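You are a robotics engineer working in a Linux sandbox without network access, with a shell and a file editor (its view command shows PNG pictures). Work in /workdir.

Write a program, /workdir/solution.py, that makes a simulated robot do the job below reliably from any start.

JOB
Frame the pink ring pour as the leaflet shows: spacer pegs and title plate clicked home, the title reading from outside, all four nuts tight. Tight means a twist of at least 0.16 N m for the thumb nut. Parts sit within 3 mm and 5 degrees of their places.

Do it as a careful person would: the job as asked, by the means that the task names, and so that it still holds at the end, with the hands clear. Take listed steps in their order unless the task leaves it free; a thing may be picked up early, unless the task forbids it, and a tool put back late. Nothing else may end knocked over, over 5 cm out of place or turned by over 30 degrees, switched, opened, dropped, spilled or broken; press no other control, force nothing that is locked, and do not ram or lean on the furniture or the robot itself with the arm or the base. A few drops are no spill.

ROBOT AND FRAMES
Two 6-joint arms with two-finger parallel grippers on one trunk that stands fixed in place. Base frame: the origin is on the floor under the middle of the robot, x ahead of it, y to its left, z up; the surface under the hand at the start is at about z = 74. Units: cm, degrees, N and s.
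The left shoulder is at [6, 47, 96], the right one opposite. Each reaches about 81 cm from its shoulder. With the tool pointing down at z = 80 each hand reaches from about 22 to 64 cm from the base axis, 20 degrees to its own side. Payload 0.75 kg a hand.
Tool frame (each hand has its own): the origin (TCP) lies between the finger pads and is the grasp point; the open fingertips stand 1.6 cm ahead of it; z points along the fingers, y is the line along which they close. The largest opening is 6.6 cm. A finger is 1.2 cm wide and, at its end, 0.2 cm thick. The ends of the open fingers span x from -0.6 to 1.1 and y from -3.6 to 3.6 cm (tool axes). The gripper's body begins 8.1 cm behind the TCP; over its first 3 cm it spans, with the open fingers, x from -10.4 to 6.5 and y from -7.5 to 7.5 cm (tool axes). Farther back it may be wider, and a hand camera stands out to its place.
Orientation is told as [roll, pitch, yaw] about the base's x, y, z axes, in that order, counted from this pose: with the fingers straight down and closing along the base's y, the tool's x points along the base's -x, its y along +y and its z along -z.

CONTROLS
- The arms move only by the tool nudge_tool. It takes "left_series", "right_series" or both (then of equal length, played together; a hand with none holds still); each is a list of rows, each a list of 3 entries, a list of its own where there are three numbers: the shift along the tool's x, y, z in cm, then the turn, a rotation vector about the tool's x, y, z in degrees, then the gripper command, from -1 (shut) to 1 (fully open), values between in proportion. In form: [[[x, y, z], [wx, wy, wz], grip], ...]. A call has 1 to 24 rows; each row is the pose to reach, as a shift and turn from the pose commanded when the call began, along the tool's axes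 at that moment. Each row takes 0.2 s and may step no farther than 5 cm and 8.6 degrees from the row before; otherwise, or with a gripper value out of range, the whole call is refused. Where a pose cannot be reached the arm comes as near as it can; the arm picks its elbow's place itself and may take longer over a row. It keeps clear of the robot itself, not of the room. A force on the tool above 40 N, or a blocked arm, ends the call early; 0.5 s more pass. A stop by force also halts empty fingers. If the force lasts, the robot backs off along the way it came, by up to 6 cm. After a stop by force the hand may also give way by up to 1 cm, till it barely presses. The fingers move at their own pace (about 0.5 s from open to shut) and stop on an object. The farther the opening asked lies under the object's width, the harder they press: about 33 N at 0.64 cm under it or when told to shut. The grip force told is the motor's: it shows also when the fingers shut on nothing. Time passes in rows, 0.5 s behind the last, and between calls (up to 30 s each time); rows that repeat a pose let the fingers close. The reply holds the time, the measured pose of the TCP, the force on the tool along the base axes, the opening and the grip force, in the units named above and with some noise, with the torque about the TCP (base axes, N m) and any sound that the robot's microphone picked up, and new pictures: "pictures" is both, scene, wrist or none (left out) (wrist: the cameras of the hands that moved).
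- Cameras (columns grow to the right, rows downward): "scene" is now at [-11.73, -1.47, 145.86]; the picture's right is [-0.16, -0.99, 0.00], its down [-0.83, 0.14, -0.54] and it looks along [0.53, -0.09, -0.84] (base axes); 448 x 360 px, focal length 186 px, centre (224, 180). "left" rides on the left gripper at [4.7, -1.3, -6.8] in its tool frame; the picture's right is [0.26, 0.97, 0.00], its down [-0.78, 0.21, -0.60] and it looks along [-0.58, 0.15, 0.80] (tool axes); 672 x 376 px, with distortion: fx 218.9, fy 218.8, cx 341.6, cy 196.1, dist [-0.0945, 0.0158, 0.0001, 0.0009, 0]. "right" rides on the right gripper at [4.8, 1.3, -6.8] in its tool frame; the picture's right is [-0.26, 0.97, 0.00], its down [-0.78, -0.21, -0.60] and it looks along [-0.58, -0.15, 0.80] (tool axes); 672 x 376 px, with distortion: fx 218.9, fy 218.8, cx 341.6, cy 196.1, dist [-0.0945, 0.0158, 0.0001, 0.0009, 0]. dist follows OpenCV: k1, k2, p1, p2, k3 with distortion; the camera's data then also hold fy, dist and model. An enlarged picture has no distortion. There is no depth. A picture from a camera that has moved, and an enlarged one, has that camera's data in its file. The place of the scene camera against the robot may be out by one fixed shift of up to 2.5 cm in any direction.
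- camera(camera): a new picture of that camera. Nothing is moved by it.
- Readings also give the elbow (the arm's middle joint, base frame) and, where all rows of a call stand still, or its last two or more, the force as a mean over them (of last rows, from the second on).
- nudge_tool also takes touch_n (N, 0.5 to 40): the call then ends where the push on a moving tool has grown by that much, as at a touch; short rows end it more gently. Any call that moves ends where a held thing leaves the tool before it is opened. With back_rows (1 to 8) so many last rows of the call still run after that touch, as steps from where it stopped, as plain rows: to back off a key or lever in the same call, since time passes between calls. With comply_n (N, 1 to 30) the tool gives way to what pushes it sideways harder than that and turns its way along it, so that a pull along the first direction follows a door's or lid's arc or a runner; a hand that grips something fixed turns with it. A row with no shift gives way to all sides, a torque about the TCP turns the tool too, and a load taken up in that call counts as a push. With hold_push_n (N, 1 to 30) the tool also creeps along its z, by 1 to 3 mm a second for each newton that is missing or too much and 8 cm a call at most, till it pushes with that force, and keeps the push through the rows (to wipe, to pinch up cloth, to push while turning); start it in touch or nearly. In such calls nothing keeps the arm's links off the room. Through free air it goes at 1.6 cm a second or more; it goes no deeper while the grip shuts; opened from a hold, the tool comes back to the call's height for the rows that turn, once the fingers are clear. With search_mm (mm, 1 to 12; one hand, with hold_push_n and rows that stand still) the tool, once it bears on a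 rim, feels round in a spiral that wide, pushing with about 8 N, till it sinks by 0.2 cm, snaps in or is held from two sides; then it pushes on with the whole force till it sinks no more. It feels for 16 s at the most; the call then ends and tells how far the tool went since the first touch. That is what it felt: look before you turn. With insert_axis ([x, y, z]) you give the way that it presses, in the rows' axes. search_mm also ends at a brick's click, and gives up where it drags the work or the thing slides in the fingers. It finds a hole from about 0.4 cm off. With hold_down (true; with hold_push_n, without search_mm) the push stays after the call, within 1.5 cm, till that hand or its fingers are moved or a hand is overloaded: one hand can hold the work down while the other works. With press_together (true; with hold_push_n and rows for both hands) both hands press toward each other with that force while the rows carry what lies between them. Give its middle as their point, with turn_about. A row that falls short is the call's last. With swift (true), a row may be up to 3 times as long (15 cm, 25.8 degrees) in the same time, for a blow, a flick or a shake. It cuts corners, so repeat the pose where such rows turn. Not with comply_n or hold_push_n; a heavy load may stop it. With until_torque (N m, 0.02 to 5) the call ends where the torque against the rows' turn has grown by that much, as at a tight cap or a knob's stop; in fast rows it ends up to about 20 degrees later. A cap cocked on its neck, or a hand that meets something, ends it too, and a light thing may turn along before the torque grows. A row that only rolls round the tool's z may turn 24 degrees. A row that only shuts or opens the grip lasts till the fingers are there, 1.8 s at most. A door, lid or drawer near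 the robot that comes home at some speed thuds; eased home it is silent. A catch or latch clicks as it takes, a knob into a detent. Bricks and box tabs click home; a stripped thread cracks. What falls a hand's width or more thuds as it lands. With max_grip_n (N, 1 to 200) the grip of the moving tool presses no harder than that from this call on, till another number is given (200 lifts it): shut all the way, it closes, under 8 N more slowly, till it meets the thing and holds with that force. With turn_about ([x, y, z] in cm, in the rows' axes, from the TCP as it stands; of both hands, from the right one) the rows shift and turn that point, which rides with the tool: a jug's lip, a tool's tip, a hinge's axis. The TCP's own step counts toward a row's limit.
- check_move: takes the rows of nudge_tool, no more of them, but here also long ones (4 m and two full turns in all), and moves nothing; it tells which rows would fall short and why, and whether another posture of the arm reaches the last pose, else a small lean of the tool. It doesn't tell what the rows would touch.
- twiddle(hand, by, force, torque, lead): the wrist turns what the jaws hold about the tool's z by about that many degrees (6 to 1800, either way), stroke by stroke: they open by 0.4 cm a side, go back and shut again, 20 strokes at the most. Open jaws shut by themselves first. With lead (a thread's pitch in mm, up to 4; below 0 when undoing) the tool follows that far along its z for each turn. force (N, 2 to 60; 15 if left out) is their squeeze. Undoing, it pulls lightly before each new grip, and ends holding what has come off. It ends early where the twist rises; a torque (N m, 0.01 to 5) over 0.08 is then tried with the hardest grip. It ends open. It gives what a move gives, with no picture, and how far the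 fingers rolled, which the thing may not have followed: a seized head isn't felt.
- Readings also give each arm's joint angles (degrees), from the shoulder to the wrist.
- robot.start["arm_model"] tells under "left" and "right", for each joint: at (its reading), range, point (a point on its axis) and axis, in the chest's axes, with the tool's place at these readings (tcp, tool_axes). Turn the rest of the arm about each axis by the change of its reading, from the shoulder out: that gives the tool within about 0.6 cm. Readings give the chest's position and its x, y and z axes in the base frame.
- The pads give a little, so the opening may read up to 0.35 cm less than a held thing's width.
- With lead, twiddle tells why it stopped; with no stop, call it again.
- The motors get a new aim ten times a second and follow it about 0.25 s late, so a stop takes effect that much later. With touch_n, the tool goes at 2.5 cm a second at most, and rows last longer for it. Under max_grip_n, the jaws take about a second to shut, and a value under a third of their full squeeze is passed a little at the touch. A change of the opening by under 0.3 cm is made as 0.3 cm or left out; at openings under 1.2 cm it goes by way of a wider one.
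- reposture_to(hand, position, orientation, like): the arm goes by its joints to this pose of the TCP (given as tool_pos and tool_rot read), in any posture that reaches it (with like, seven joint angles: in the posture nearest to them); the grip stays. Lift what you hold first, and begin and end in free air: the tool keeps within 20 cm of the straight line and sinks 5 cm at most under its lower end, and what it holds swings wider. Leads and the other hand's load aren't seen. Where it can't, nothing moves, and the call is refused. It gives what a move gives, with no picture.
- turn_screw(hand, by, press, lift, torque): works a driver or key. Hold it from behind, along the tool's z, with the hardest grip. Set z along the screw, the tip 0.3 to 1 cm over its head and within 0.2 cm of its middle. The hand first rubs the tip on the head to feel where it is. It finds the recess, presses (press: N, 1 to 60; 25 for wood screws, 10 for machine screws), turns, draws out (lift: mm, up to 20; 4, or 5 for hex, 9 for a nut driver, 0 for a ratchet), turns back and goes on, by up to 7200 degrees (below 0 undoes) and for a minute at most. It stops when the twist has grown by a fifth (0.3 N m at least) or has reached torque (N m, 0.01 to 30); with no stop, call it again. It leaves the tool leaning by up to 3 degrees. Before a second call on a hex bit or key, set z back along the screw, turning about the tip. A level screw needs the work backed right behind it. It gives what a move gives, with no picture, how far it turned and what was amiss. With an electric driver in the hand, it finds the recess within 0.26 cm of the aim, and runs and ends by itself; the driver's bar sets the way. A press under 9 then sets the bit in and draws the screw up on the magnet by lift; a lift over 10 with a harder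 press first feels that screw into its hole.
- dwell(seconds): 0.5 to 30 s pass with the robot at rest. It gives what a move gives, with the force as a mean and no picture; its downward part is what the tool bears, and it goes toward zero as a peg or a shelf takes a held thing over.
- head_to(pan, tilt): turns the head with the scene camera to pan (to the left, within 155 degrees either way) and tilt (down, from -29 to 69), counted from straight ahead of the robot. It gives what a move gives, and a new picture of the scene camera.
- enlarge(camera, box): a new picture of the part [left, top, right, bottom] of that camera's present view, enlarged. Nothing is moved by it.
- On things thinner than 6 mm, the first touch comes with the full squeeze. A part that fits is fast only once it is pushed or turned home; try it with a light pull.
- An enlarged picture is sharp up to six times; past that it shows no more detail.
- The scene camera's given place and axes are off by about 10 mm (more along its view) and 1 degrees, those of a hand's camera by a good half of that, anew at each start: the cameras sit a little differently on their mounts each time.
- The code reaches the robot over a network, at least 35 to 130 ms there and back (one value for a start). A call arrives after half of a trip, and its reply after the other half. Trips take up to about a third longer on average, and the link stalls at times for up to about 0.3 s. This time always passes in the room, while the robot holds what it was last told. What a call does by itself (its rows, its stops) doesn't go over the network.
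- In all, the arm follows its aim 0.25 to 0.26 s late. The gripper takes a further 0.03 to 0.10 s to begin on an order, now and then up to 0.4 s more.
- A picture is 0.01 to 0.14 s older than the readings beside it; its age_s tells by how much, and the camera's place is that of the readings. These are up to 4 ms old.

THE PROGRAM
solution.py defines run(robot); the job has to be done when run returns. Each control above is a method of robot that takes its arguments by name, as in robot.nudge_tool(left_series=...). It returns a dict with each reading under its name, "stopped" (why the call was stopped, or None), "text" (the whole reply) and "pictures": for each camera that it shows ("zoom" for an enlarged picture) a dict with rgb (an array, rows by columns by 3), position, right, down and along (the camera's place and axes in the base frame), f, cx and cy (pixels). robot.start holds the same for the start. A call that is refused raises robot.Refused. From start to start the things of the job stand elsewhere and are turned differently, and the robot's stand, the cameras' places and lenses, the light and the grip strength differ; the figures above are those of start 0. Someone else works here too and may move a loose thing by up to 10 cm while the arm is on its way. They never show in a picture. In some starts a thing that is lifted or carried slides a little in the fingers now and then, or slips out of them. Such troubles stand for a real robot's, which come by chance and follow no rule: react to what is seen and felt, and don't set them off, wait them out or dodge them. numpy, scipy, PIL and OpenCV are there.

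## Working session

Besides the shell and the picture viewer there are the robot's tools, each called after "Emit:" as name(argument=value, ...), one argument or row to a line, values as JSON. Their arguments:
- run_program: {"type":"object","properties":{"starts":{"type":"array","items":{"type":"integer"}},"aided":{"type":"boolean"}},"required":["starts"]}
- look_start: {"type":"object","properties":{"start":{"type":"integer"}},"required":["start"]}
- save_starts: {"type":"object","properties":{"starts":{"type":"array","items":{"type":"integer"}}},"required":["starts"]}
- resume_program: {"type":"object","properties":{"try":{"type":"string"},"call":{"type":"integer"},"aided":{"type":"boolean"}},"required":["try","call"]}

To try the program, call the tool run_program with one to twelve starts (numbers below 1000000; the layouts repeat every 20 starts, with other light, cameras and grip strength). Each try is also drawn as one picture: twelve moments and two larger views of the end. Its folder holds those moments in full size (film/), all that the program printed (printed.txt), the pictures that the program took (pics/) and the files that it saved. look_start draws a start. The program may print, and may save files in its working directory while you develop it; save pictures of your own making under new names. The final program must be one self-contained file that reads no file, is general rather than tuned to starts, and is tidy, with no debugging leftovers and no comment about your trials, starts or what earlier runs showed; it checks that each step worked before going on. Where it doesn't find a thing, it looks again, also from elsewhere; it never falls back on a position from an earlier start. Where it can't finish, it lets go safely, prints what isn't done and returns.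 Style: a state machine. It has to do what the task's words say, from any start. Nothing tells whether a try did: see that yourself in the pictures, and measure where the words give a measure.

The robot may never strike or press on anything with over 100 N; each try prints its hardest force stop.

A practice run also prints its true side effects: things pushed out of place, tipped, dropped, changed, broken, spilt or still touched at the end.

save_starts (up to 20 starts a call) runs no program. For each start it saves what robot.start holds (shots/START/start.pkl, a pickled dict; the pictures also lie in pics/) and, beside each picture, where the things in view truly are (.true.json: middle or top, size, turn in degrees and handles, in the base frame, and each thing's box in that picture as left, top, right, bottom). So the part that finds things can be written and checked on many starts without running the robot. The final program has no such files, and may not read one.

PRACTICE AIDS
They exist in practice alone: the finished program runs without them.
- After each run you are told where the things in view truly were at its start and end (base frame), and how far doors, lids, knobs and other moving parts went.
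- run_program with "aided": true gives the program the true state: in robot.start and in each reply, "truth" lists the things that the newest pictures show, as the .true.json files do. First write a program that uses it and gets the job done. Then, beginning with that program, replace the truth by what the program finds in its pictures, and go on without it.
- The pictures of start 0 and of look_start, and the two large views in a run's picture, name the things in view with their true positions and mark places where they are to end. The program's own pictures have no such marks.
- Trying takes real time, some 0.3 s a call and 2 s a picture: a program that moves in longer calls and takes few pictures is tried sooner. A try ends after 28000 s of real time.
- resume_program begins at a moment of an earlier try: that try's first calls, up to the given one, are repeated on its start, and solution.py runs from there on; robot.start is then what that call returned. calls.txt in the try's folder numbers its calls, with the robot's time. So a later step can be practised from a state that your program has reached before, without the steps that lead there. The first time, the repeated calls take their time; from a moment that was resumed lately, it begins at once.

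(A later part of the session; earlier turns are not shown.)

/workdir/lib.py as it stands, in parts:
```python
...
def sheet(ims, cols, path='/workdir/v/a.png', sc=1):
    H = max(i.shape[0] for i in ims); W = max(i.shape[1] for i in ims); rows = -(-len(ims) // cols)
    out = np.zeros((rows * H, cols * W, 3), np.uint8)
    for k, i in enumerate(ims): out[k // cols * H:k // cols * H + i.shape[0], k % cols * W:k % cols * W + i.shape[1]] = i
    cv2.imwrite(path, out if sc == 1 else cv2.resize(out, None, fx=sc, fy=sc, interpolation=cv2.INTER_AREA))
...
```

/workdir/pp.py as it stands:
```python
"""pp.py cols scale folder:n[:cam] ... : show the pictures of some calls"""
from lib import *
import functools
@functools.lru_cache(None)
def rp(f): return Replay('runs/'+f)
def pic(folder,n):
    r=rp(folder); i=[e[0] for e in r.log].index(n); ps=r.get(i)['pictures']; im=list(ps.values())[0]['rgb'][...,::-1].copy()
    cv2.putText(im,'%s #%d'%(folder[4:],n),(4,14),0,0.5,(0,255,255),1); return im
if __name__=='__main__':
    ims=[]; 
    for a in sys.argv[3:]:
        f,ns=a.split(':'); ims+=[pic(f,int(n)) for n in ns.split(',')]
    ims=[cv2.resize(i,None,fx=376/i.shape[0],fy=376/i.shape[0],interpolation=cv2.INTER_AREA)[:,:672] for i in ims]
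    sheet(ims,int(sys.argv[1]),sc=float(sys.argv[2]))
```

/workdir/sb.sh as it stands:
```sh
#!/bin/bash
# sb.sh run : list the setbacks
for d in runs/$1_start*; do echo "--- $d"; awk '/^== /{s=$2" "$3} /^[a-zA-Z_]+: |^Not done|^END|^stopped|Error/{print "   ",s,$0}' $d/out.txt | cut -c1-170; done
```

Emit:
run_program(
  starts=[40,41,44,46,48,49,50,53,54,57,65,78],
)

```text
start 40: the program ran to its end; ended at 1794 s after 1128 calls; force stops 0; side effects: none; picture: runs/048_start40/film.png
truly, at the start (base frame, cm): frame back middle [46.8, -11.0, 77.0], turned -90.0 degrees; pink ring pour middle [49.7, 12.5, 77.9], turned -90.0 degrees; drilled rail middle [48.8, -49.8, 75.9], turned 172.0 degrees; plain rail middle [48.8, -27.0, 76.0], turned -180.0 degrees; plain rail middle [48.8, -32.6, 76.0], turned -180.0 degrees; plain rail middle [48.8, -43.8, 76.0], turned -180.0 degrees; spacer peg middle [37.8, 23.2, 75.9], turned 96.0 degrees; spacer peg middle [31.6, 27.6, 75.3], turned -103.0 degrees; spacer peg middle [30.9, 5.4, 75.9], turned -122.0 degrees; spacer peg middle [31.8, 0.9, 75.9], turned -92.0 degrees; thumb nut middle [28.8, -32.0, 75.2], turned 134.0 degrees; thumb nut middle [28.9, -25.2, 75.2], turned 63.0 degrees; thumb nut middle [34.0, -49.7, 74.9], turned -66.0 degrees; thumb nut middle [30.2, -49.6, 75.0], turned -162.0 degrees; title plate middle [31.0, -18.4, 75.1], turned 66.0 degrees; framing work board middle [45.0, -11.0, 75.5], turned -90.0 degrees
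truly, at the end (base frame, cm): frame back middle [47.0, -10.7, 77.0], turned -92.0 degrees; pink ring pour middle [47.0, -10.7, 77.4], turned -92.0 degrees; drilled rail middle [37.1, -10.3, 77.1], turned -92.0 degrees; plain rail middle [56.7, -11.1, 77.1], turned -93.0 degrees; plain rail middle [47.4, -0.9, 77.1], turned -3.0 degrees; plain rail middle [46.5, -20.5, 77.1], turned -3.0 degrees; spacer peg middle [51.4, -6.7, 76.3], turned 108.0 degrees; spacer peg middle [51.0, -15.1, 76.3], turned 178.0 degrees; thumb nut middle [37.6, -0.5, 79.1], turned -77.0 degrees; thumb nut middle [57.2, -1.3, 79.1], turned -120.0 degrees; thumb nut middle [36.7, -20.1, 79.1], turned -111.0 degrees; title plate middle [37.1, -10.3, 78.5], turned -93.0 degrees
END steps 106 setbacks 1 t 1794 filled 14

start 41: the program ran to its end; ended at 1932 s after 1172 calls; force stops 0; side effects: none; picture: runs/048_start41/film.png
truly, at the start (base frame, cm): frame back middle [45.8, 10.3, 77.0], turned -90.0 degrees; pink ring pour middle [48.5, 33.8, 77.9], turned -90.0 degrees; drilled rail middle [47.9, -16.9, 76.0], turned -180.0 degrees; plain rail middle [47.8, -5.7, 76.0], turned -180.0 degrees; plain rail middle [47.9, -11.3, 76.0], turned -180.0 degrees; plain rail middle [48.0, -22.5, 76.0], turned -180.0 degrees; spacer peg middle [33.1, 27.2, 75.8], turned 41.0 degrees; spacer peg middle [35.6, 47.5, 75.9], turned -104.0 degrees; spacer peg middle [28.7, 47.5, 75.9], turned -8.0 degrees; spacer peg middle [28.8, 18.5, 75.9], turned 110.0 degrees; thumb nut middle [28.0, -3.6, 75.2], turned -128.0 degrees; thumb nut middle [36.1, -30.2, 74.6], turned 81.0 degrees; thumb nut middle [32.2, -13.7, 75.2], turned -67.0 degrees; thumb nut middle [30.8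, -21.5, 75.2], turned -91.0 degrees; title plate middle [30.4, 2.9, 75.1], turned -15.0 degrees; framing work board middle [44.0, 10.2, 75.5], turned -90.0 degrees
truly, at the end (base frame, cm): frame back middle [45.3, 10.9, 77.0], turned -88.0 degrees; pink ring pour middle [45.3, 10.9, 77.4], turned -88.0 degrees; drilled rail middle [35.5, 10.4, 77.1], turned -88.0 degrees; plain rail middle [55.2, 11.2, 77.1], turned -88.0 degrees; plain rail middle [45.8, 1.0, 77.1], turned -178.0 degrees; plain rail middle [44.9, 20.7, 77.1], turned -178.0 degrees; thumb nut middle [54.7, 21.1, 79.1], turned 72.0 degrees; thumb nut middle [55.5, 1.5, 79.1], turned 175.0 degrees; thumb nut middle [35.1, 20.2, 79.1], turned -152.0 degrees; thumb nut middle [35.9, 0.7, 79.1], turned -109.0 degrees; title plate middle [35.5, 10.4, 78.5], turned -88.0 degrees
END steps 105 setbacks 1 t 1932 filled 14

start 44: the program ran to its end; ended at 1688 s after 1067 calls; force stops 0; side effects: none; picture: runs/048_start44/film.png
truly, at the start (base frame, cm): frame back middle [51.1, -10.6, 77.0], turned -90.0 degrees; pink ring pour middle [53.9, 12.9, 77.9], turned -90.0 degrees; drilled rail middle [53.3, -37.8, 76.0], turned -180.0 degrees; plain rail middle [53.2, -26.6, 76.0], turned -180.0 degrees; plain rail middle [53.2, -32.2, 76.0], turned -180.0 degrees; plain rail middle [53.3, -43.4, 76.0], turned -180.0 degrees; spacer peg middle [50.6, 25.4, 75.9], turned -123.0 degrees; spacer peg middle [42.0, 24.7, 75.9], turned -61.0 degrees; spacer peg middle [36.5, 9.0, 75.9], turned -152.0 degrees; spacer peg middle [35.5, 3.9, 75.9], turned 158.0 degrees; thumb nut middle [34.0, -42.5, 75.2], turned 43.0 degrees; thumb nut middle [35.7, -22.5, 75.2], turned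 -53.0 degrees; thumb nut middle [51.3, -47.8, 75.2], turned 89.0 degrees; thumb nut middle [46.0, -50.3, 74.6], turned 79.0 degrees; title plate middle [35.1, -8.4, 75.7], turned -31.0 degrees; framing work board middle [49.3, -10.6, 75.5], turned -90.0 degrees
truly, at the end (base frame, cm): frame back middle [51.2, -10.9, 77.0], turned -92.0 degrees; pink ring pour middle [51.3, -10.9, 77.4], turned -92.0 degrees; drilled rail middle [41.4, -10.6, 77.1], turned -92.0 degrees; plain rail middle [61.0, -11.2, 77.1], turned -92.0 degrees; plain rail middle [51.6, -1.1, 77.1], turned -2.0 degrees; plain rail middle [50.8, -20.7, 77.1], turned -2.0 degrees; thumb nut middle [41.8, -0.8, 79.1], turned -17.0 degrees; thumb nut middle [41.1, -20.4, 79.1], turned 68.0 degrees; thumb nut middle [61.4, -1.5, 79.1], turned -101.0 degrees; title plate middle [41.4, -10.6, 78.5], turned -92.0 degrees
END steps 94 setbacks 0 t 1688 filled 14

start 46: the program ran to its end; ended at 643 s after 412 calls; force stops 0; side effects: none; picture: runs/048_start46/film.png
truly, at the start (base frame, cm): frame back middle [51.3, -8.1, 77.0], turned -90.0 degrees; pink ring pour middle [54.2, 15.4, 77.9], turned -90.0 degrees; drilled rail middle [46.1, -35.4, 76.0], turned -179.0 degrees; plain rail middle [48.4, -24.1, 76.0], turned 176.0 degrees; plain rail middle [53.2, -29.7, 76.0], turned 180.0 degrees; plain rail middle [53.2, -40.9, 76.0], turned 180.0 degrees; spacer peg middle [38.6, 20.1, 75.8], turned 8.0 degrees; spacer peg middle [34.3, 15.7, 75.9], turned -158.0 degrees; spacer peg middle [41.2, 7.6, 76.4], turned 90.0 degrees; thumb nut middle [37.7, -13.8, 75.2], turned -165.0 degrees; thumb nut middle [50.4, -49.6, 74.6], turned -160.0 degrees; thumb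 nut middle [35.4, -19.0, 75.2], turned -155.0 degrees; thumb nut middle [45.6, -49.6, 74.6], turned -136.0 degrees; title plate middle [33.8, 0.0, 75.1], turned 97.0 degrees; framing work board middle [49.5, -8.1, 75.5], turned -90.0 degrees
truly, at the end (base frame, cm): frame back middle [52.6, -6.4, 77.0], turned -87.0 degrees; pink ring pour middle [53.0, -6.8, 77.9], turned -90.0 degrees; drilled rail middle [46.2, -35.4, 76.0], turned -179.0 degrees; plain rail middle [48.4, -24.1, 76.0], turned 176.0 degrees; plain rail middle [53.2, -29.7, 76.0], turned 180.0 degrees; plain rail middle [53.2, -40.9, 76.0], turned 180.0 degrees; spacer peg middle [57.1, -10.4, 76.3], turned 53.0 degrees; spacer peg middle [48.2, -2.3, 76.3], turned 146.0 degrees; spacer peg middle [56.7, -1.9, 76.3], turned -125.0 degrees; spacer peg middle [48.6, -10.8, 76.4], turned 36.0 degrees; thumb nut middle [37.7, -13.7, 75.2], turned -165.0 degrees; thumb nut middle [35.4, -18.9, 75.2], turned -155.0 degrees; title plate middle [33.8, 0.1, 75.1], turned 97.0 degrees
END steps 48 setbacks 0 t 643 filled 4

start 48: the program ran to its end; ended at 1801 s after 1179 calls; force stops 0; side effects: none; picture: runs/048_start48/film.png
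truly, at the start (base frame, cm): frame back middle [46.8, 4.0, 77.0], turned -90.0 degrees; pink ring pour middle [49.7, 27.5, 77.9], turned -90.0 degrees; drilled rail middle [48.8, -23.2, 76.0], turned -180.0 degrees; plain rail middle [48.8, -12.0, 76.0], turned -180.0 degrees; plain rail middle [48.8, -17.6, 76.0], turned -180.0 degrees; plain rail middle [48.8, -28.8, 76.0], turned -180.0 degrees; spacer peg middle [38.8, 40.3, 75.9], turned 105.0 degrees; spacer peg middle [29.3, 35.3, 75.9], turned -41.0 degrees; spacer peg middle [33.0, 42.8, 75.3], turned 115.0 degrees; spacer peg middle [32.2, 28.5, 75.9], turned -66.0 degrees; thumb nut middle [31.4, -6.6, 75.2], turned -82.0 degrees; thumb nut middle [40.1, -35.0, 74.9], turned 0.0 degrees; thumb nut middle [30.7, -34.9, 74.9], turned 126.0 degrees; thumb nut middle [29.5, -26.8, 75.2], turned 148.0 degrees; title plate middle [31.3, 11.2, 75.1], turned 88.0 degrees; framing work board middle [45.0, 4.0, 75.5], turned -90.0 degrees
truly, at the end (base frame, cm): frame back middle [46.9, 4.2, 77.0], turned -90.0 degrees; pink ring pour middle [46.9, 4.2, 77.4], turned -91.0 degrees; drilled rail middle [37.1, 4.1, 77.1], turned -90.0 degrees; plain rail middle [56.7, 4.1, 77.1], turned -90.0 degrees; plain rail middle [46.9, 14.0, 77.1], turned -1.0 degrees; plain rail middle [46.9, -5.7, 77.1], turned 0.0 degrees; thumb nut middle [56.7, 14.0, 79.1], turned 82.0 degrees; thumb nut middle [37.1, -5.6, 79.1], turned 25.0 degrees; thumb nut middle [56.7, -5.6, 79.1], turned -45.0 degrees; thumb nut middle [37.1, 14.0, 79.1], turned 89.0 degrees; title plate middle [37.1, 4.1, 78.5], turned -90.0 degrees
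END steps 101 setbacks 2 t 1801 filled 14

start 49: the program ran to its end; ended at 1820 s after 1128 calls; force stops 0; side effects: none; picture: runs/048_start49/film.png
truly, at the start (base frame, cm): frame back middle [46.8, -6.0, 77.0], turned -90.0 degrees; pink ring pour middle [49.7, 17.5, 77.9], turned -90.0 degrees; drilled rail middle [42.1, -34.0, 76.0], turned 175.0 degrees; plain rail middle [48.8, -22.0, 76.0], turned -180.0 degrees; plain rail middle [48.8, -27.6, 76.0], turned -180.0 degrees; plain rail middle [48.8, -38.8, 76.0], turned -180.0 degrees; spacer peg middle [30.4, 15.6, 75.9], turned -122.0 degrees; spacer peg middle [29.3, 6.5, 75.9], turned 61.0 degrees; spacer peg middle [47.7, 30.1, 75.9], turned -13.0 degrees; spacer peg middle [34.6, 33.2, 75.2], turned 73.0 degrees; thumb nut middle [35.1, -23.8, 75.2], turned 8.0 degrees; thumb nut middle [33.2, -17.2, 75.2], turned -64.0 degrees; thumb nut middle [29.8, -29.0, 75.2], turned -166.0 degrees; thumb nut middle [58.2, -44.9, 74.9], turned 173.0 degrees; title plate middle [35.6, 7.5, 75.1], turned -176.0 degrees; framing work board middle [45.0, -6.0, 75.5], turned -90.0 degrees
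truly, at the end (base frame, cm): frame back middle [46.6, -6.0, 77.0], turned -89.0 degrees; pink ring pour middle [46.5, -6.0, 77.4], turned -89.0 degrees; drilled rail middle [36.7, -6.1, 77.1], turned -89.0 degrees; plain rail middle [56.4, -5.9, 77.1], turned -89.0 degrees; plain rail middle [46.4, 3.8, 77.1], turned 0.0 degrees; plain rail middle [46.7, -15.8, 77.1], turned 1.0 degrees; thumb nut middle [56.2, 3.9, 79.1], turned 172.0 degrees; thumb nut middle [36.6, 3.6, 79.1], turned 159.0 degrees; thumb nut middle [36.9, -16.0, 79.1], turned 59.0 degrees; title plate middle [36.7, -6.1, 78.5], turned -89.0 degrees
END steps 95 setbacks 1 t 1820 filled 14

start 50: the program ran to its end; ended at 1770 s after 1119 calls; force stops 0; side effects: none; picture: runs/048_start50/film.png
truly, at the start (base frame, cm): frame back middle [46.8, -11.0, 77.0], turned -90.0 degrees; pink ring pour middle [49.8, 12.5, 77.9], turned -90.0 degrees; drilled rail middle [48.7, -38.2, 76.0], turned -180.0 degrees; plain rail middle [48.7, -27.0, 76.0], turned -180.0 degrees; plain rail middle [48.7, -32.6, 76.0], turned -180.0 degrees; plain rail middle [48.7, -43.8, 76.0], turned -180.0 degrees; spacer peg middle [30.9, 15.3, 75.9], turned -57.0 degrees; spacer peg middle [33.8, 9.8, 75.8], turned -163.0 degrees; spacer peg middle [29.6, 21.1, 75.9], turned -173.0 degrees; spacer peg middle [29.6, -13.9, 75.8], turned 36.0 degrees; thumb nut middle [29.4, -1.3, 75.2], turned 32.0 degrees; thumb nut middle [29.2, -42.9, 75.2], turned 75.0 degrees; thumb nut middle [31.4, -6.6, 75.2], turned -29.0 degrees; thumb nut middle [35.0, -44.1, 75.2], turned 90.0 degrees; title plate middle [31.4, -19.9, 75.1], turned -99.0 degrees; framing work board middle [45.0,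 -11.0, 75.5], turned -90.0 degrees
truly, at the end (base frame, cm): frame back middle [46.7, -10.7, 77.0], turned -90.0 degrees; pink ring pour middle [46.7, -10.7, 77.4], turned -89.0 degrees; drilled rail middle [36.8, -10.6, 77.1], turned -90.0 degrees; plain rail middle [56.6, -10.7, 77.1], turned -90.0 degrees; plain rail middle [46.8, -0.9, 77.1], turned -1.0 degrees; plain rail middle [46.6, -20.5, 77.1], turned -1.0 degrees; spacer peg middle [50.9, -15.0, 76.3], turned -10.0 degrees; spacer peg middle [42.5, -6.4, 76.3], turned -143.0 degrees; spacer peg middle [51.0, -6.5, 76.3], turned 126.0 degrees; spacer peg middle [42.5, -14.9, 76.3], turned -43.0 degrees; thumb nut middle [36.9, -20.5, 79.1], turned -21.0 degrees; thumb nut middle [56.5, -0.9, 79.1], turned 88.0 degrees; thumb nut middle [36.9, -0.9, 79.1], turned -119.0 degrees; title plate middle [36.8, -10.6, 78.5], turned -90.0 degrees
END steps 105 setbacks 1 t 1770 filled 14

start 53: the program ran to its end; ended at 1609 s after 995 calls; force stops 0; side effects: none; picture: runs/048_start53/film.png
truly, at the start (base frame, cm): frame back middle [46.8, -11.0, 77.0], turned -90.0 degrees; pink ring pour middle [49.8, 12.5, 77.9], turned -90.0 degrees; drilled rail middle [43.8, -37.0, 76.0], turned -180.0 degrees; plain rail middle [48.7, -27.0, 76.0], turned -180.0 degrees; plain rail middle [48.7, -32.6, 76.0], turned -180.0 degrees; plain rail middle [48.7, -43.8, 76.0], turned -180.0 degrees; spacer peg middle [44.8, 24.4, 75.9], turned 30.0 degrees; spacer peg middle [32.7, 28.2, 75.3], turned -152.0 degrees; spacer peg middle [30.6, 11.8, 75.9], turned -145.0 degrees; spacer peg middle [29.9, 17.1, 75.9], turned -178.0 degrees; thumb nut middle [30.9, -24.0, 75.2], turned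 10.0 degrees; thumb nut middle [34.7, -47.7, 75.2], turned 175.0 degrees; thumb nut middle [29.3, -14.5, 75.2], turned -48.0 degrees; thumb nut middle [29.3, -39.8, 75.2], turned 180.0 degrees; title plate middle [31.0, 0.5, 75.1], turned 71.0 degrees; framing work board middle [45.0, -11.0, 75.5], turned -90.0 degrees
truly, at the end (base frame, cm): frame back middle [46.2, -10.8, 77.0], turned -89.0 degrees; pink ring pour middle [46.1, -10.8, 77.4], turned -88.0 degrees; drilled rail middle [36.3, -11.0, 77.1], turned -89.0 degrees; plain rail middle [56.0, -10.5, 77.1], turned -88.0 degrees; plain rail middle [46.0, -0.9, 77.1], turned 1.0 degrees; plain rail middle [46.3, -20.6, 77.1], turned 1.0 degrees; spacer peg middle [41.8, -6.7, 76.3], turned 63.0 degrees; spacer peg middle [50.3, -6.5, 76.3], turned 104.0 degrees; spacer peg middle [42.0, -15.1, 76.3], turned -114.0 degrees; spacer peg middle [50.5, -14.9, 76.3], turned 109.0 degrees; thumb nut middle [36.1, -1.2, 79.1], turned -14.0 degrees; thumb nut middle [55.7, -0.8, 79.1], turned 110.0 degrees; thumb nut middle [36.6, -20.8, 79.1], turned 74.0 degrees; title plate middle [36.3, -11.0, 78.5], turned -89.0 degrees
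END steps 88 setbacks 0 t 1609 filled 14

start 54: the program ran to its end; ended at 1965 s after 1261 calls; force stops 0; side effects: none; picture: runs/048_start54/film.png
truly, at the start (base frame, cm): frame back middle [46.8, 4.0, 77.0], turned -90.0 degrees; pink ring pour middle [49.7, 27.5, 77.9], turned -90.0 degrees; drilled rail middle [48.8, -23.2, 76.0], turned -180.0 degrees; plain rail middle [48.8, -12.0, 76.0], turned -180.0 degrees; plain rail middle [48.8, -17.6, 76.0], turned -180.0 degrees; plain rail middle [48.8, -28.8, 76.0], turned -180.0 degrees; spacer peg middle [32.8, 36.3, 75.9], turned 121.0 degrees; spacer peg middle [46.1, 43.4, 75.2], turned -103.0 degrees; spacer peg middle [32.0, 16.9, 75.9], turned -123.0 degrees; spacer peg middle [29.4, 22.1, 75.9], turned 52.0 degrees; thumb nut middle [30.6, -13.1, 75.2], turned 7.0 degrees; thumb nut middle [29.0, -16.9, 75.2], turned -90.0 degrees; thumb nut middle [54.0, -35.3, 74.6], turned 24.0 degrees; thumb nut middle [36.1, -32.9, 75.2], turned -2.0 degrees; title plate middle [32.6, 2.8, 75.2], turned 82.0 degrees; framing work board middle [45.0, 4.0, 75.5], turned -90.0 degrees
truly, at the end (base frame, cm): frame back middle [46.7, 4.4, 77.0], turned -88.0 degrees; pink ring pour middle [46.8, 4.3, 77.4], turned -88.0 degrees; drilled rail middle [36.8, 4.1, 77.1], turned -88.0 degrees; plain rail middle [56.5, 4.6, 77.1], turned -88.0 degrees; plain rail middle [46.3, 14.2, 77.1], turned 1.0 degrees; plain rail middle [47.1, -5.5, 77.1], turned 2.0 degrees; thumb nut middle [37.2, -5.7, 79.1], turned -113.0 degrees; thumb nut middle [36.6, 13.9, 79.1], turned -163.0 degrees; thumb nut middle [56.2, 14.5, 79.1], turned 151.0 degrees; thumb nut middle [56.8, -5.1, 79.1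], turned 89.0 degrees; title plate middle [36.8, 4.1, 78.5], turned -88.0 degrees
END steps 120 setbacks 4 t 1965 filled 14

start 57: the program ran to its end; ended at 1602 s after 1025 calls; force stops 0; side effects: none; picture: runs/048_start57/film.png
truly, at the start (base frame, cm): frame back middle [46.8, -6.0, 77.0], turned -90.0 degrees; pink ring pour middle [49.8, 17.5, 77.9], turned -90.0 degrees; drilled rail middle [48.8, -33.2, 76.0], turned -180.0 degrees; plain rail middle [48.8, -22.0, 76.0], turned -180.0 degrees; plain rail middle [48.8, -27.6, 76.0], turned -180.0 degrees; plain rail middle [48.8, -38.8, 76.0], turned -180.0 degrees; spacer peg middle [31.1, 22.0, 75.9], turned -54.0 degrees; spacer peg middle [29.9, 30.8, 75.9], turned 124.0 degrees; spacer peg middle [38.0, 31.4, 75.9], turned -82.0 degrees; spacer peg middle [36.8, 9.7, 76.4], turned 90.0 degrees; thumb nut middle [28.7, -23.3, 75.2], turned -73.0 degrees; thumb nut middle [32.5, -11.5, 75.2], turned -73.0 degrees; thumb nut middle [33.1, -0.6, 75.2], turned -130.0 degrees; thumb nut middle [57.0, -44.4, 75.0], turned -140.0 degrees; title plate middle [30.2, 10.1, 75.1], turned -134.0 degrees; framing work board middle [45.0, -6.0, 75.5], turned -90.0 degrees
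truly, at the end (base frame, cm): frame back middle [46.8, -6.1, 77.0], turned -90.0 degrees; pink ring pour middle [46.8, -6.0, 77.4], turned -90.0 degrees; drilled rail middle [37.0, -6.0, 77.1], turned -90.0 degrees; plain rail middle [56.6, -6.1, 77.1], turned -90.0 degrees; plain rail middle [46.8, 3.8, 77.1], turned 0.0 degrees; plain rail middle [46.8, -15.9, 77.1], turned 0.0 degrees; thumb nut middle [37.0, -15.9, 79.1], turned -35.0 degrees; thumb nut middle [56.5, 3.8, 79.1], turned 98.0 degrees; thumb nut middle [36.9, 3.7, 79.1], turned 132.0 degrees; title plate middle [37.0, -6.0, 78.5], turned -90.0 degrees
END steps 91 setbacks 1 t 1602 filled 14

start 65: the program ran to its end; ended at 1757 s after 1122 calls; force stops 0; side effects: none; picture: runs/048_start65/film.png
truly, at the start (base frame, cm): frame back middle [51.8, 4.0, 77.0], turned -90.0 degrees; pink ring pour middle [54.8, 27.5, 77.9], turned -90.0 degrees; drilled rail middle [53.7, -23.2, 76.0], turned 180.0 degrees; plain rail middle [53.8, -12.0, 76.0], turned 180.0 degrees; plain rail middle [53.8, -17.6, 76.0], turned 180.0 degrees; plain rail middle [53.7, -28.8, 76.0], turned 180.0 degrees; spacer peg middle [42.1, 17.2, 75.8], turned -171.0 degrees; spacer peg middle [41.8, 42.8, 75.3], turned 107.0 degrees; spacer peg middle [35.6, 24.7, 75.9], turned 68.0 degrees; spacer peg middle [35.9, 11.1, 75.9], turned 2.0 degrees; thumb nut middle [35.6, 17.9, 75.2], turned -115.0 degrees; thumb nut middle [34.8, -11.2, 75.2], turned 118.0 degrees; thumb nut middle [61.6, -32.5, 75.2], turned -85.0 degrees; thumb nut middle [35.9, -4.7, 75.2], turned -34.0 degrees; title plate middle [41.9, 24.7, 75.7], turned -5.0 degrees; framing work board middle [50.0, 4.0, 75.5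], turned -90.0 degrees
truly, at the end (base frame, cm): frame back middle [49.4, 1.0, 77.0], turned -89.0 degrees; pink ring pour middle [49.4, 1.0, 77.4], turned -88.0 degrees; drilled rail middle [39.6, 0.8, 77.1], turned -89.0 degrees; plain rail middle [59.2, 1.3, 77.1], turned -89.0 degrees; plain rail middle [49.1, 10.8, 77.1], turned 1.0 degrees; plain rail middle [49.6, -8.8, 77.1], turned 1.0 degrees; thumb nut middle [59.4, -8.5, 79.1], turned 3.0 degrees; thumb nut middle [58.9, 11.1, 79.1], turned -51.0 degrees; thumb nut middle [39.3, 10.6, 79.1], turned -142.0 degrees; thumb nut middle [39.8, -9.0, 79.1], turned -14.0 degrees; title plate middle [39.6, 0.8, 78.5], turned -89.0 degrees
END steps 95 setbacks 0 t 1757 filled 14

start 78: the program ran to its end; ended at 240 s after 153 calls; force stops 0; side effects: frame peg1 is still touched; picture: runs/048_start78/film.png
truly, at the start (base frame, cm): frame back middle [51.8, 9.0, 77.0], turned -90.0 degrees; pink ring pour middle [54.7, 32.5, 77.9], turned -90.0 degrees; drilled rail middle [53.8, -18.2, 76.0], turned -180.0 degrees; plain rail middle [53.8, -7.0, 76.0], turned -180.0 degrees; plain rail middle [53.8, -12.6, 76.0], turned -180.0 degrees; plain rail middle [53.8, -23.8, 76.0], turned -180.0 degrees; spacer peg middle [38.7, 42.3, 75.9], turned -145.0 degrees; spacer peg middle [37.4, 30.9, 75.9], turned -13.0 degrees; spacer peg middle [38.6, 48.2, 75.2], turned -156.0 degrees; spacer peg middle [45.5, 43.1, 75.9], turned -81.0 degrees; thumb nut middle [38.5, -8.8, 75.2], turned -169.0 degrees; thumb nut middle [37.2, 3.2, 75.2], turned -4.0 degrees; thumb nut middle [49.7, -30.4, 74.6], turned 46.0 degrees; thumb nut middle [41.9, -27.7, 75.2], turned 46.0 degrees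; title plate middle [35.1, 11.4, 75.1], turned -118.0 degrees; framing work board middle [50.0, 9.0, 75.5], turned -90.0 degrees
truly, at the end (base frame, cm): frame back middle [51.8, 9.0, 77.0], turned -90.0 degrees; pink ring pour middle [54.7, 32.5, 77.9], turned -90.0 degrees; drilled rail middle [53.8, -18.2, 76.0], turned -180.0 degrees; plain rail middle [53.8, -7.0, 76.0], turned -180.0 degrees; plain rail middle [53.8, -12.6, 76.0], turned -180.0 degrees; plain rail middle [53.8, -23.8, 76.0], turned -180.0 degrees; spacer peg middle [38.7, 42.3, 75.9], turned -145.0 degrees; spacer peg middle [43.7, 16.0, 119.9], turned -34.0 degrees; spacer peg middle [38.6, 48.2, 75.2], turned -156.0 degrees; spacer peg middle [45.5, 43.1, 75.9], turned -81.0 degrees; thumb nut middle [38.5, -8.8, 75.2], turned -169.0 degrees; thumb nut middle [37.2, 3.2, 75.2], turned -4.0 degrees; thumb nut middle [49.7, -30.4, 74.6], turned 46.0 degrees; thumb nut middle [41.9, -27.7, 75.2], turned 46.0 degrees; title plate middle [35.1, 11.4, 75.1], turned -118.0 degrees
END steps 19 setbacks 13 t 240 filled 0
```

```bash
cd /workdir; cut -c1-330 runs/048_start78/out.txt | head -120
```

```text
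== #0 0s prepare
  learned left 9 offsets [ 0.75  0.06  0.02 -1.97 -0.77 -0.2 ] back [51.85  8.97 75.72 -0.27  0.  ]
  learned right 9 offsets [ 0.33 -0.06  0.15 -0.78 -1.07 -1.03] back [51.95  9.03 75.67 -0.04  0.  ]
== #51 92s survey
  watch #52 True [51.99  9.03 75.67 -0.09  0.  ] 0.0s
  survey 1.8s picture [55.  32.6 -0.1]; drilled rail [ 53.9 -18.2  -0.1]; upper rail [ 53.9 -23.8  -0.2]; lower rail [53.9 -7.  -0.1]; upper rail [ 53.9 -12.6  -0.2]; spacer peg [46.1 43.5 -0.2]; spacer peg [38.9 47.9 -0.2]; spacer peg [37.8 31.1 -0.2]; spacer peg [39.3 42.5 -0.2]; thumb nut [37.1  3.3 -0.2]; thumb nut [38.5 -8.
== #55 92s choose
  plan 0.5s back [51.99  9.03 75.67 -0.09  0.  ] seat 2 stay True
== #55 92s take
  examine spacer peg #58 q 0.92 [37.56 30.95 76.11 -0.33  0.16] (was [37.82 31.14 76.07 -0.2   0.  ]) 0.3s
  grasp left #64 tip [37.59 30.92 75.43] miss [ 0.03 -0.04  0.03] rot [0.14 0.08 0.14] F [0.3 0.9 2.9] w 2.44
== #65 108s insert
  watch #69 True [51.94  9.03 75.67 -0.05  0.  ] 0.0s
  locate #69 [51.89  9.02 75.69 -0.05  0.  ] d [-0.05 -0.01  0.02  0.    0.   -0.  ]
  held #69 True [   0.78   -0.18    0.25  -23.44 -178.36   -3.64] w 2.44
    bring #70 h 2.40 -> 2.52 F [-6.6  5.3  1.6]
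  lineup 1.37 #76 tip [48.33 12.98 76.52] miss [ 0.15 -0.09  1.31] rot [-0.03 -0.51 -0.13] F [-5.6  5.  14.5] w 2.44
    bring #77 h 0.75 -> 1.40 F [ 3.4 -3.1 -1.3]
    rub #78 r 0.22 tip [48.1  12.93 76.46] F [-4.2  2.9 11.5]
== #85 138s insert
  watch #89 True [51.96  9.02 75.67 -0.06  0.  ] 0.0s
  locate #89 [51.89  9.02 75.69 -0.03  0.02] d [-0.07  0.    0.02 -0.   -0.02  0.04]
  examine spacer peg #89 q 0.99 [ 48.1   12.74  78.17 -27.54  22.09] (was [ 47.63  13.06  78.32 -29.93   0.22]) 0.3s
  held #89 True [   0.66   -0.2    -0.27  -21.34 -157.17    4.02] w 2.44
    bring #90 h 1.72 -> 1.78 F [ 4.6 -4.6 -2.7]
  lineup 1.19 #98 tip [48.75 12.61 76.09] miss [ 0.22 -0.05  0.96] rot [-0.39  0.03  0.12] F [ 0.7  3.  13.5] w 2.44
    bring #99 h 0.75 -> 1.21 F [ 4.3 -2.6 -0.4]
    rub #100 r 0.22 tip [48.33 12.29 76.08] F [-2.   1.7 10.3]
== #107 170s insert
  watch #111 True [51.95  9.01 75.67 -0.08  0.  ] 0.0s
  locate #111 [51.92  9.   75.7   0.02  0.02] d [-0.03 -0.01  0.03 -0.02  0.01  0.1 ]
  held #111 True [   0.65   -0.2    -0.31  -21.45 -158.28    4.06] w 2.44
    bring #112 h 1.67 -> 1.65 F [-4.   3.5  1.6]
  lineup 1.21 #120 tip [48.72 12.62 76.05] miss [ 0.18 -0.03  1.09] rot [0.1  0.38 0.02] F [-2.4  4.   8.8] w 2.44
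    bring #121 h 0.75 -> 1.20 F [ 3.8 -2.5 -1.8]
    rub #122 r 0.22 tip [48.3  12.32 76.03] F [-1.7  1.4  8.4]
insert: the spacer peg does not go in
== #129 200s recover
recover: there is no room for the spacer peg
== #131 203s recover
recover: there is no room for the spacer peg
== #133 206s recover
recover: there is no room for the spacer peg
== #135 210s recover
recover: there is no room for the spacer peg
== #137 213s recover
recover: there is no room for the spacer peg
== #139 217s recover
recover: there is no room for the spacer peg
== #141 220s recover
recover: there is no room for the spacer peg
== #143 223s recover
recover: there is no room for the spacer peg
== #145 226s recover
recover: there is no room for the spacer peg
== #147 230s recover
recover: there is no room for the spacer peg
== #149 233s recover
recover: there is no room for the spacer peg
== #151 236s recover
recover: there is no room for the spacer peg
== #153 240s recover
stopped
END steps 19 setbacks 13 t 240 filled 0
```

```bash
cd /workdir; grep -n "take_painting" runs/048_start46/out.txt | head; awk '/take_painting/{p=1} p' runs/048_start46/out.txt | cut -c1-220 | head -150; ./sb.sh 048
```

```text
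105:== #239 362s take_painting
== #239 362s take_painting
  examine picture #242 q 0.96 [54.31 15.51 77.22 -0.17  0.2 ] (was [54.3  15.6  77.2  -0.11  0.42]) 0.1s
== #254 394s insert
  watch #257 True [51.62 -7.62 75.88  0.    0.  ] 0.1s
  locate #257 [51.69 -7.49 75.88  0.2   0.29] d [ 0.08  0.13 -0.01  0.24 -0.16  0.2 ]
  held #257 True [ -1.23  -0.75   6.73 -90.39 -12.98 -12.02] w 1.73
    bring #258 h 3.68 -> 3.21 F [ 5.7 -5.1 -4.8]
  lineup 1.07 #268 tip [51.67 -2.88 82.1 ] miss [-0.02  0.07  0.01] rot [-0.42  0.8   0.03] F [-4.6  2.7  1.6] w 1.73
    bring #269 h 0.00 -> 0.42 F [-5.3  4.   3.7]
== #279 426s verify
  watch #284 True [51.61 -7.61 75.88  0.05  0.  ] 0.1s
  locate #284 [51.63 -7.55 75.88  0.05  0.11] d [ 0.02  0.06 -0.   -0.11 -0.02  0.  ]
  examine picture #284 q 0.97 [51.71 -8.38 77.23 -0.04  6.17] (was [51.63 -7.55 76.68  0.05  0.11]) 0.6s
  measured #284 picture [ 0.08 -0.84  0.55 -0.1   6.28] fast False
== #284 440s fasten
== #293 456s verify
  watch #296 True [51.73 -7.39 75.88  0.05  0.  ] 0.1s
  locate #296 [51.78 -7.35 75.87  0.02  0.1 ] d [ 0.05  0.04 -0.02 -0.08 -0.05 -0.03]
  examine picture #296 q 0.98 [51.98 -7.9  77.25 -0.73  6.6 ] (was [51.78 -7.35 76.67  0.02  0.1 ]) 0.3s
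  measured #296 picture [ 0.2  -0.55  0.58 -0.75  6.68] fast False
== #296 459s fasten
== #305 475s verify
  watch #308 True [51.84 -7.24 75.88  0.41  0.  ] 0.1s
  locate #308 [51.86 -7.19 75.87  0.43  0.11] d [ 0.02  0.05 -0.01 -0.11 -0.01  0.02]
  examine picture #308 q 0.98 [52.03 -7.68 77.56  0.05  2.29] (was [51.86 -7.19 76.67  0.43  0.11]) 0.7s
  measured #308 picture [ 0.17 -0.49  0.88 -0.37  2.4 ] fast False
== #308 478s fasten
== #316 492s verify
  watch #319 True [51.85 -7.23 75.88  0.42  0.  ] 0.1s
  locate #319 [51.87 -7.18 75.9   0.42  0.08] d [ 0.02  0.06  0.02 -0.06 -0.04 -0.  ]
  examine picture #319 q 0.98 [52.06 -7.69 77.29  0.07  6.38] (was [51.87 -7.18 76.7   0.42  0.08]) 0.3s
  measured #319 picture [ 0.19 -0.52  0.59 -0.35  6.44] fast False
== #319 495s fasten
== #327 510s verify
  watch #330 True [52.06 -6.9  75.88  0.33  0.  ] 0.1s
  locate #330 [52.08 -6.84 75.89  0.3   0.13] d [ 0.02  0.06  0.01 -0.12 -0.05 -0.03]
  examine picture #330 q 0.97 [52.27 -7.36 77.28 -0.33  6.51] (was [52.08 -6.84 76.69  0.3   0.13]) 0.2s
  measured #330 picture [ 0.19 -0.52  0.58 -0.63  6.62] fast False
== #330 512s fasten
== #338 527s verify
  watch #341 True [52.13 -6.75 75.88  0.32  0.  ] 0.1s
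  locate #341 [52.17 -6.71 75.89  0.31  0.1 ] d [ 0.04  0.04  0.   -0.1  -0.   -0.01]
  examine picture #341 q 0.96 [52.35 -7.22 77.27 -0.4   6.45] (was [52.17 -6.71 76.69  0.31  0.1 ]) 0.2s
  measured #341 picture [ 0.18 -0.51  0.58 -0.71  6.55] fast False
== #341 530s fasten
== #349 544s verify
  watch #352 True [52.22 -6.63 75.88  0.59  0.  ] 0.1s
  locate #352 [52.26 -6.61 75.91  0.61  0.14] d [ 0.03  0.03  0.02 -0.13 -0.04  0.02]
  examine picture #352 q 0.95 [52.43 -7.1  77.28  0.31  6.1 ] (was [52.25 -6.6  76.71  0.61  0.14]) 0.4s
  measured #352 picture [ 0.17 -0.5   0.57 -0.3   6.23] fast False
== #352 547s fasten
== #361 562s verify
  watch #364 True [52.26 -6.6  75.88  0.67  0.  ] 0.1s
  locate #364 [52.31 -6.53 75.92  0.69  0.04] d [ 0.05  0.06  0.04 -0.04 -0.01  0.01]
  examine picture #364 q 0.89 [52.78 -7.   76.95 -2.97  4.34] (was [52.31 -6.53 76.72  0.69  0.04]) 0.7s
  measured #364 picture [ 0.46 -0.47  0.22 -3.66  4.3 ] fast False
== #364 565s fasten
== #372 580s verify
  watch #375 True [52.26 -6.6  75.88  0.68  0.  ] 0.1s
  locate #375 [52.28 -6.54 75.9   0.67  0.08] d [ 0.03  0.06  0.02 -0.08 -0.   -0.  ]
  examine picture #375 q 0.98 [52.7  -6.82 77.25 -2.97  6.56] (was [52.28 -6.54 76.7   0.67  0.08]) 0.2s
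  measured #375 picture [ 0.42 -0.29  0.54 -3.65  6.64] fast False
== #375 583s fasten
== #383 597s verify
  watch #386 True [52.35 -6.5  75.88  1.14  0.  ] 0.1s
  locate #386 [52.37 -6.45 75.89  1.16  0.05] d [ 0.02  0.06  0.   -0.05 -0.03  0.02]
  examine picture #386 q 0.98 [52.76 -6.76 77.22 -1.76  6.61] (was [52.37 -6.45 76.69  1.16  0.05]) 0.2s
  measured #386 picture [ 0.39 -0.32  0.54 -2.92  6.66] fast False
== #386 600s fasten
== #395 616s verify
  watch #398 True [52.5  -6.32 75.88  1.99  0.  ] 0.1s
  locate #398 [52.51 -6.28 75.89  1.97  0.06] d [ 0.01  0.04  0.01 -0.06 -0.02 -0.02]
  examine picture #398 q 0.97 [52.87 -6.59 77.22 -0.72  6.36] (was [52.51 -6.28 76.69  1.97  0.06]) 0.5s
  measured #398 picture [ 0.35 -0.33  0.53 -2.69  6.42] fast False
== #398 619s fasten
== #407 635s verify
  watch #410 True [52.59 -6.21 75.88  2.56  0.  ] 0.1s
  locate #410 [52.62 -6.16 75.9   2.56  0.12] d [ 0.03  0.05  0.02 -0.11 -0.04 -0.  ]
  examine picture #410 q 0.98 [52.96 -6.47 77.23  0.03  6.02] (was [52.62 -6.15 76.7   2.56  0.12]) 0.5s
  measured #410 picture [ 0.33 -0.33  0.53 -2.53  6.13] fast False
Not done: picture, drilled rail, lower rail, upper rail, upper rail, thumb nut, thumb nut, thumb nut, thumb nut, title plate.
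END steps 48 setbacks 0 t 643 filled 4
--- runs/048_start40
    #82 135s take: the spacer peg is not where it was seen
    #1124 1787s END steps 106 setbacks 1 t 1794 filled 14
--- runs/048_start41
    #250 420s relay: no drilled rail can be brought to its seat
    #1168 1923s END steps 105 setbacks 1 t 1932 filled 14
--- runs/048_start44
    #1063 1680s END steps 94 setbacks 0 t 1688 filled 14
--- runs/048_start46
    #407 635s Not done: picture, drilled rail, lower rail, upper rail, upper rail, thumb nut, thumb nut, thumb nut, thumb nut, title plate.
    #407 635s END steps 48 setbacks 0 t 643 filled 4
--- runs/048_start48
    #113 168s take: the fingers missed the spacer peg
    #360 527s insert: the right arm was stopped: stopped in row 4 (right hand): the held thing left the tool; the commanded pose is now the measured one
    #1175 1792s END steps 101 setbacks 2 t 1801 filled 14
--- runs/048_start49
    #367 575s insert: the lower rail is not to be seen in the fingers
    #1124 1812s END steps 95 setbacks 1 t 1820 filled 14
--- runs/048_start50
    #207 307s take: the spacer peg is not where it was seen
    #1115 1762s END steps 105 setbacks 1 t 1770 filled 14
--- runs/048_start53
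    #991 1601s END steps 88 setbacks 0 t 1609 filled 14
--- runs/048_start54
    #260 408s make_room: the title plate is not where it was seen
    #839 1341s make_room: the thumb nut is not where it was seen
    #855 1370s make_room: the thumb nut is not where it was seen
    #1058 1677s relay: no title plate can be brought to its seat
    #1257 1958s END steps 120 setbacks 4 t 1965 filled 14
--- runs/048_start57
    #213 329s take: the drilled rail is not where it was seen
    #1021 1595s END steps 91 setbacks 1 t 1602 filled 14
--- runs/048_start65
    #1120 1751s END steps 95 setbacks 0 t 1757 filled 14
--- runs/048_start78
    #107 170s insert: the spacer peg does not go in
    #129 200s recover: there is no room for the spacer peg
    #131 203s recover: there is no room for the spacer peg
    #133 206s recover: there is no room for the spacer peg
    #135 210s recover: there is no room for the spacer peg
    #137 213s recover: there is no room for the spacer peg
    #139 217s recover: there is no room for the spacer peg
    #141 220s recover: there is no room for the spacer peg
    #143 223s recover: there is no room for the spacer peg
    #145 226s recover: there is no room for the spacer peg
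    #147 230s recover: there is no room for the spacer peg
    #149 233s recover: there is no room for the spacer peg
    #151 236s recover: there is no room for the spacer peg
    #153 240s stopped
    #153 240s END steps 19 setbacks 13 t 240 filled 0
```

```bash
cd /workdir; ls runs/048_start78 | grep f_; python3 - <<'E'
from lib import *
import glob
ims=[cv2.imread(f) for f in sorted(glob.glob('runs/048_start78/f_*.jpg'))]
from pp import pic
ims+=[pic('048_start78',n) for n in (67,87,109)]
ims=[cv2.resize(i,None,fx=376/i.shape[0],fy=376/i.shape[0],interpolation=cv2.INTER_AREA)[:,:672] for i in ims]
sheet(ims,3,sc=.9)
E
```

```text
f_0058_ex0.jpg
f_0069_held0.jpg
f_0089_ex0.jpg
f_0089_held0.jpg
f_0111_held0.jpg
```

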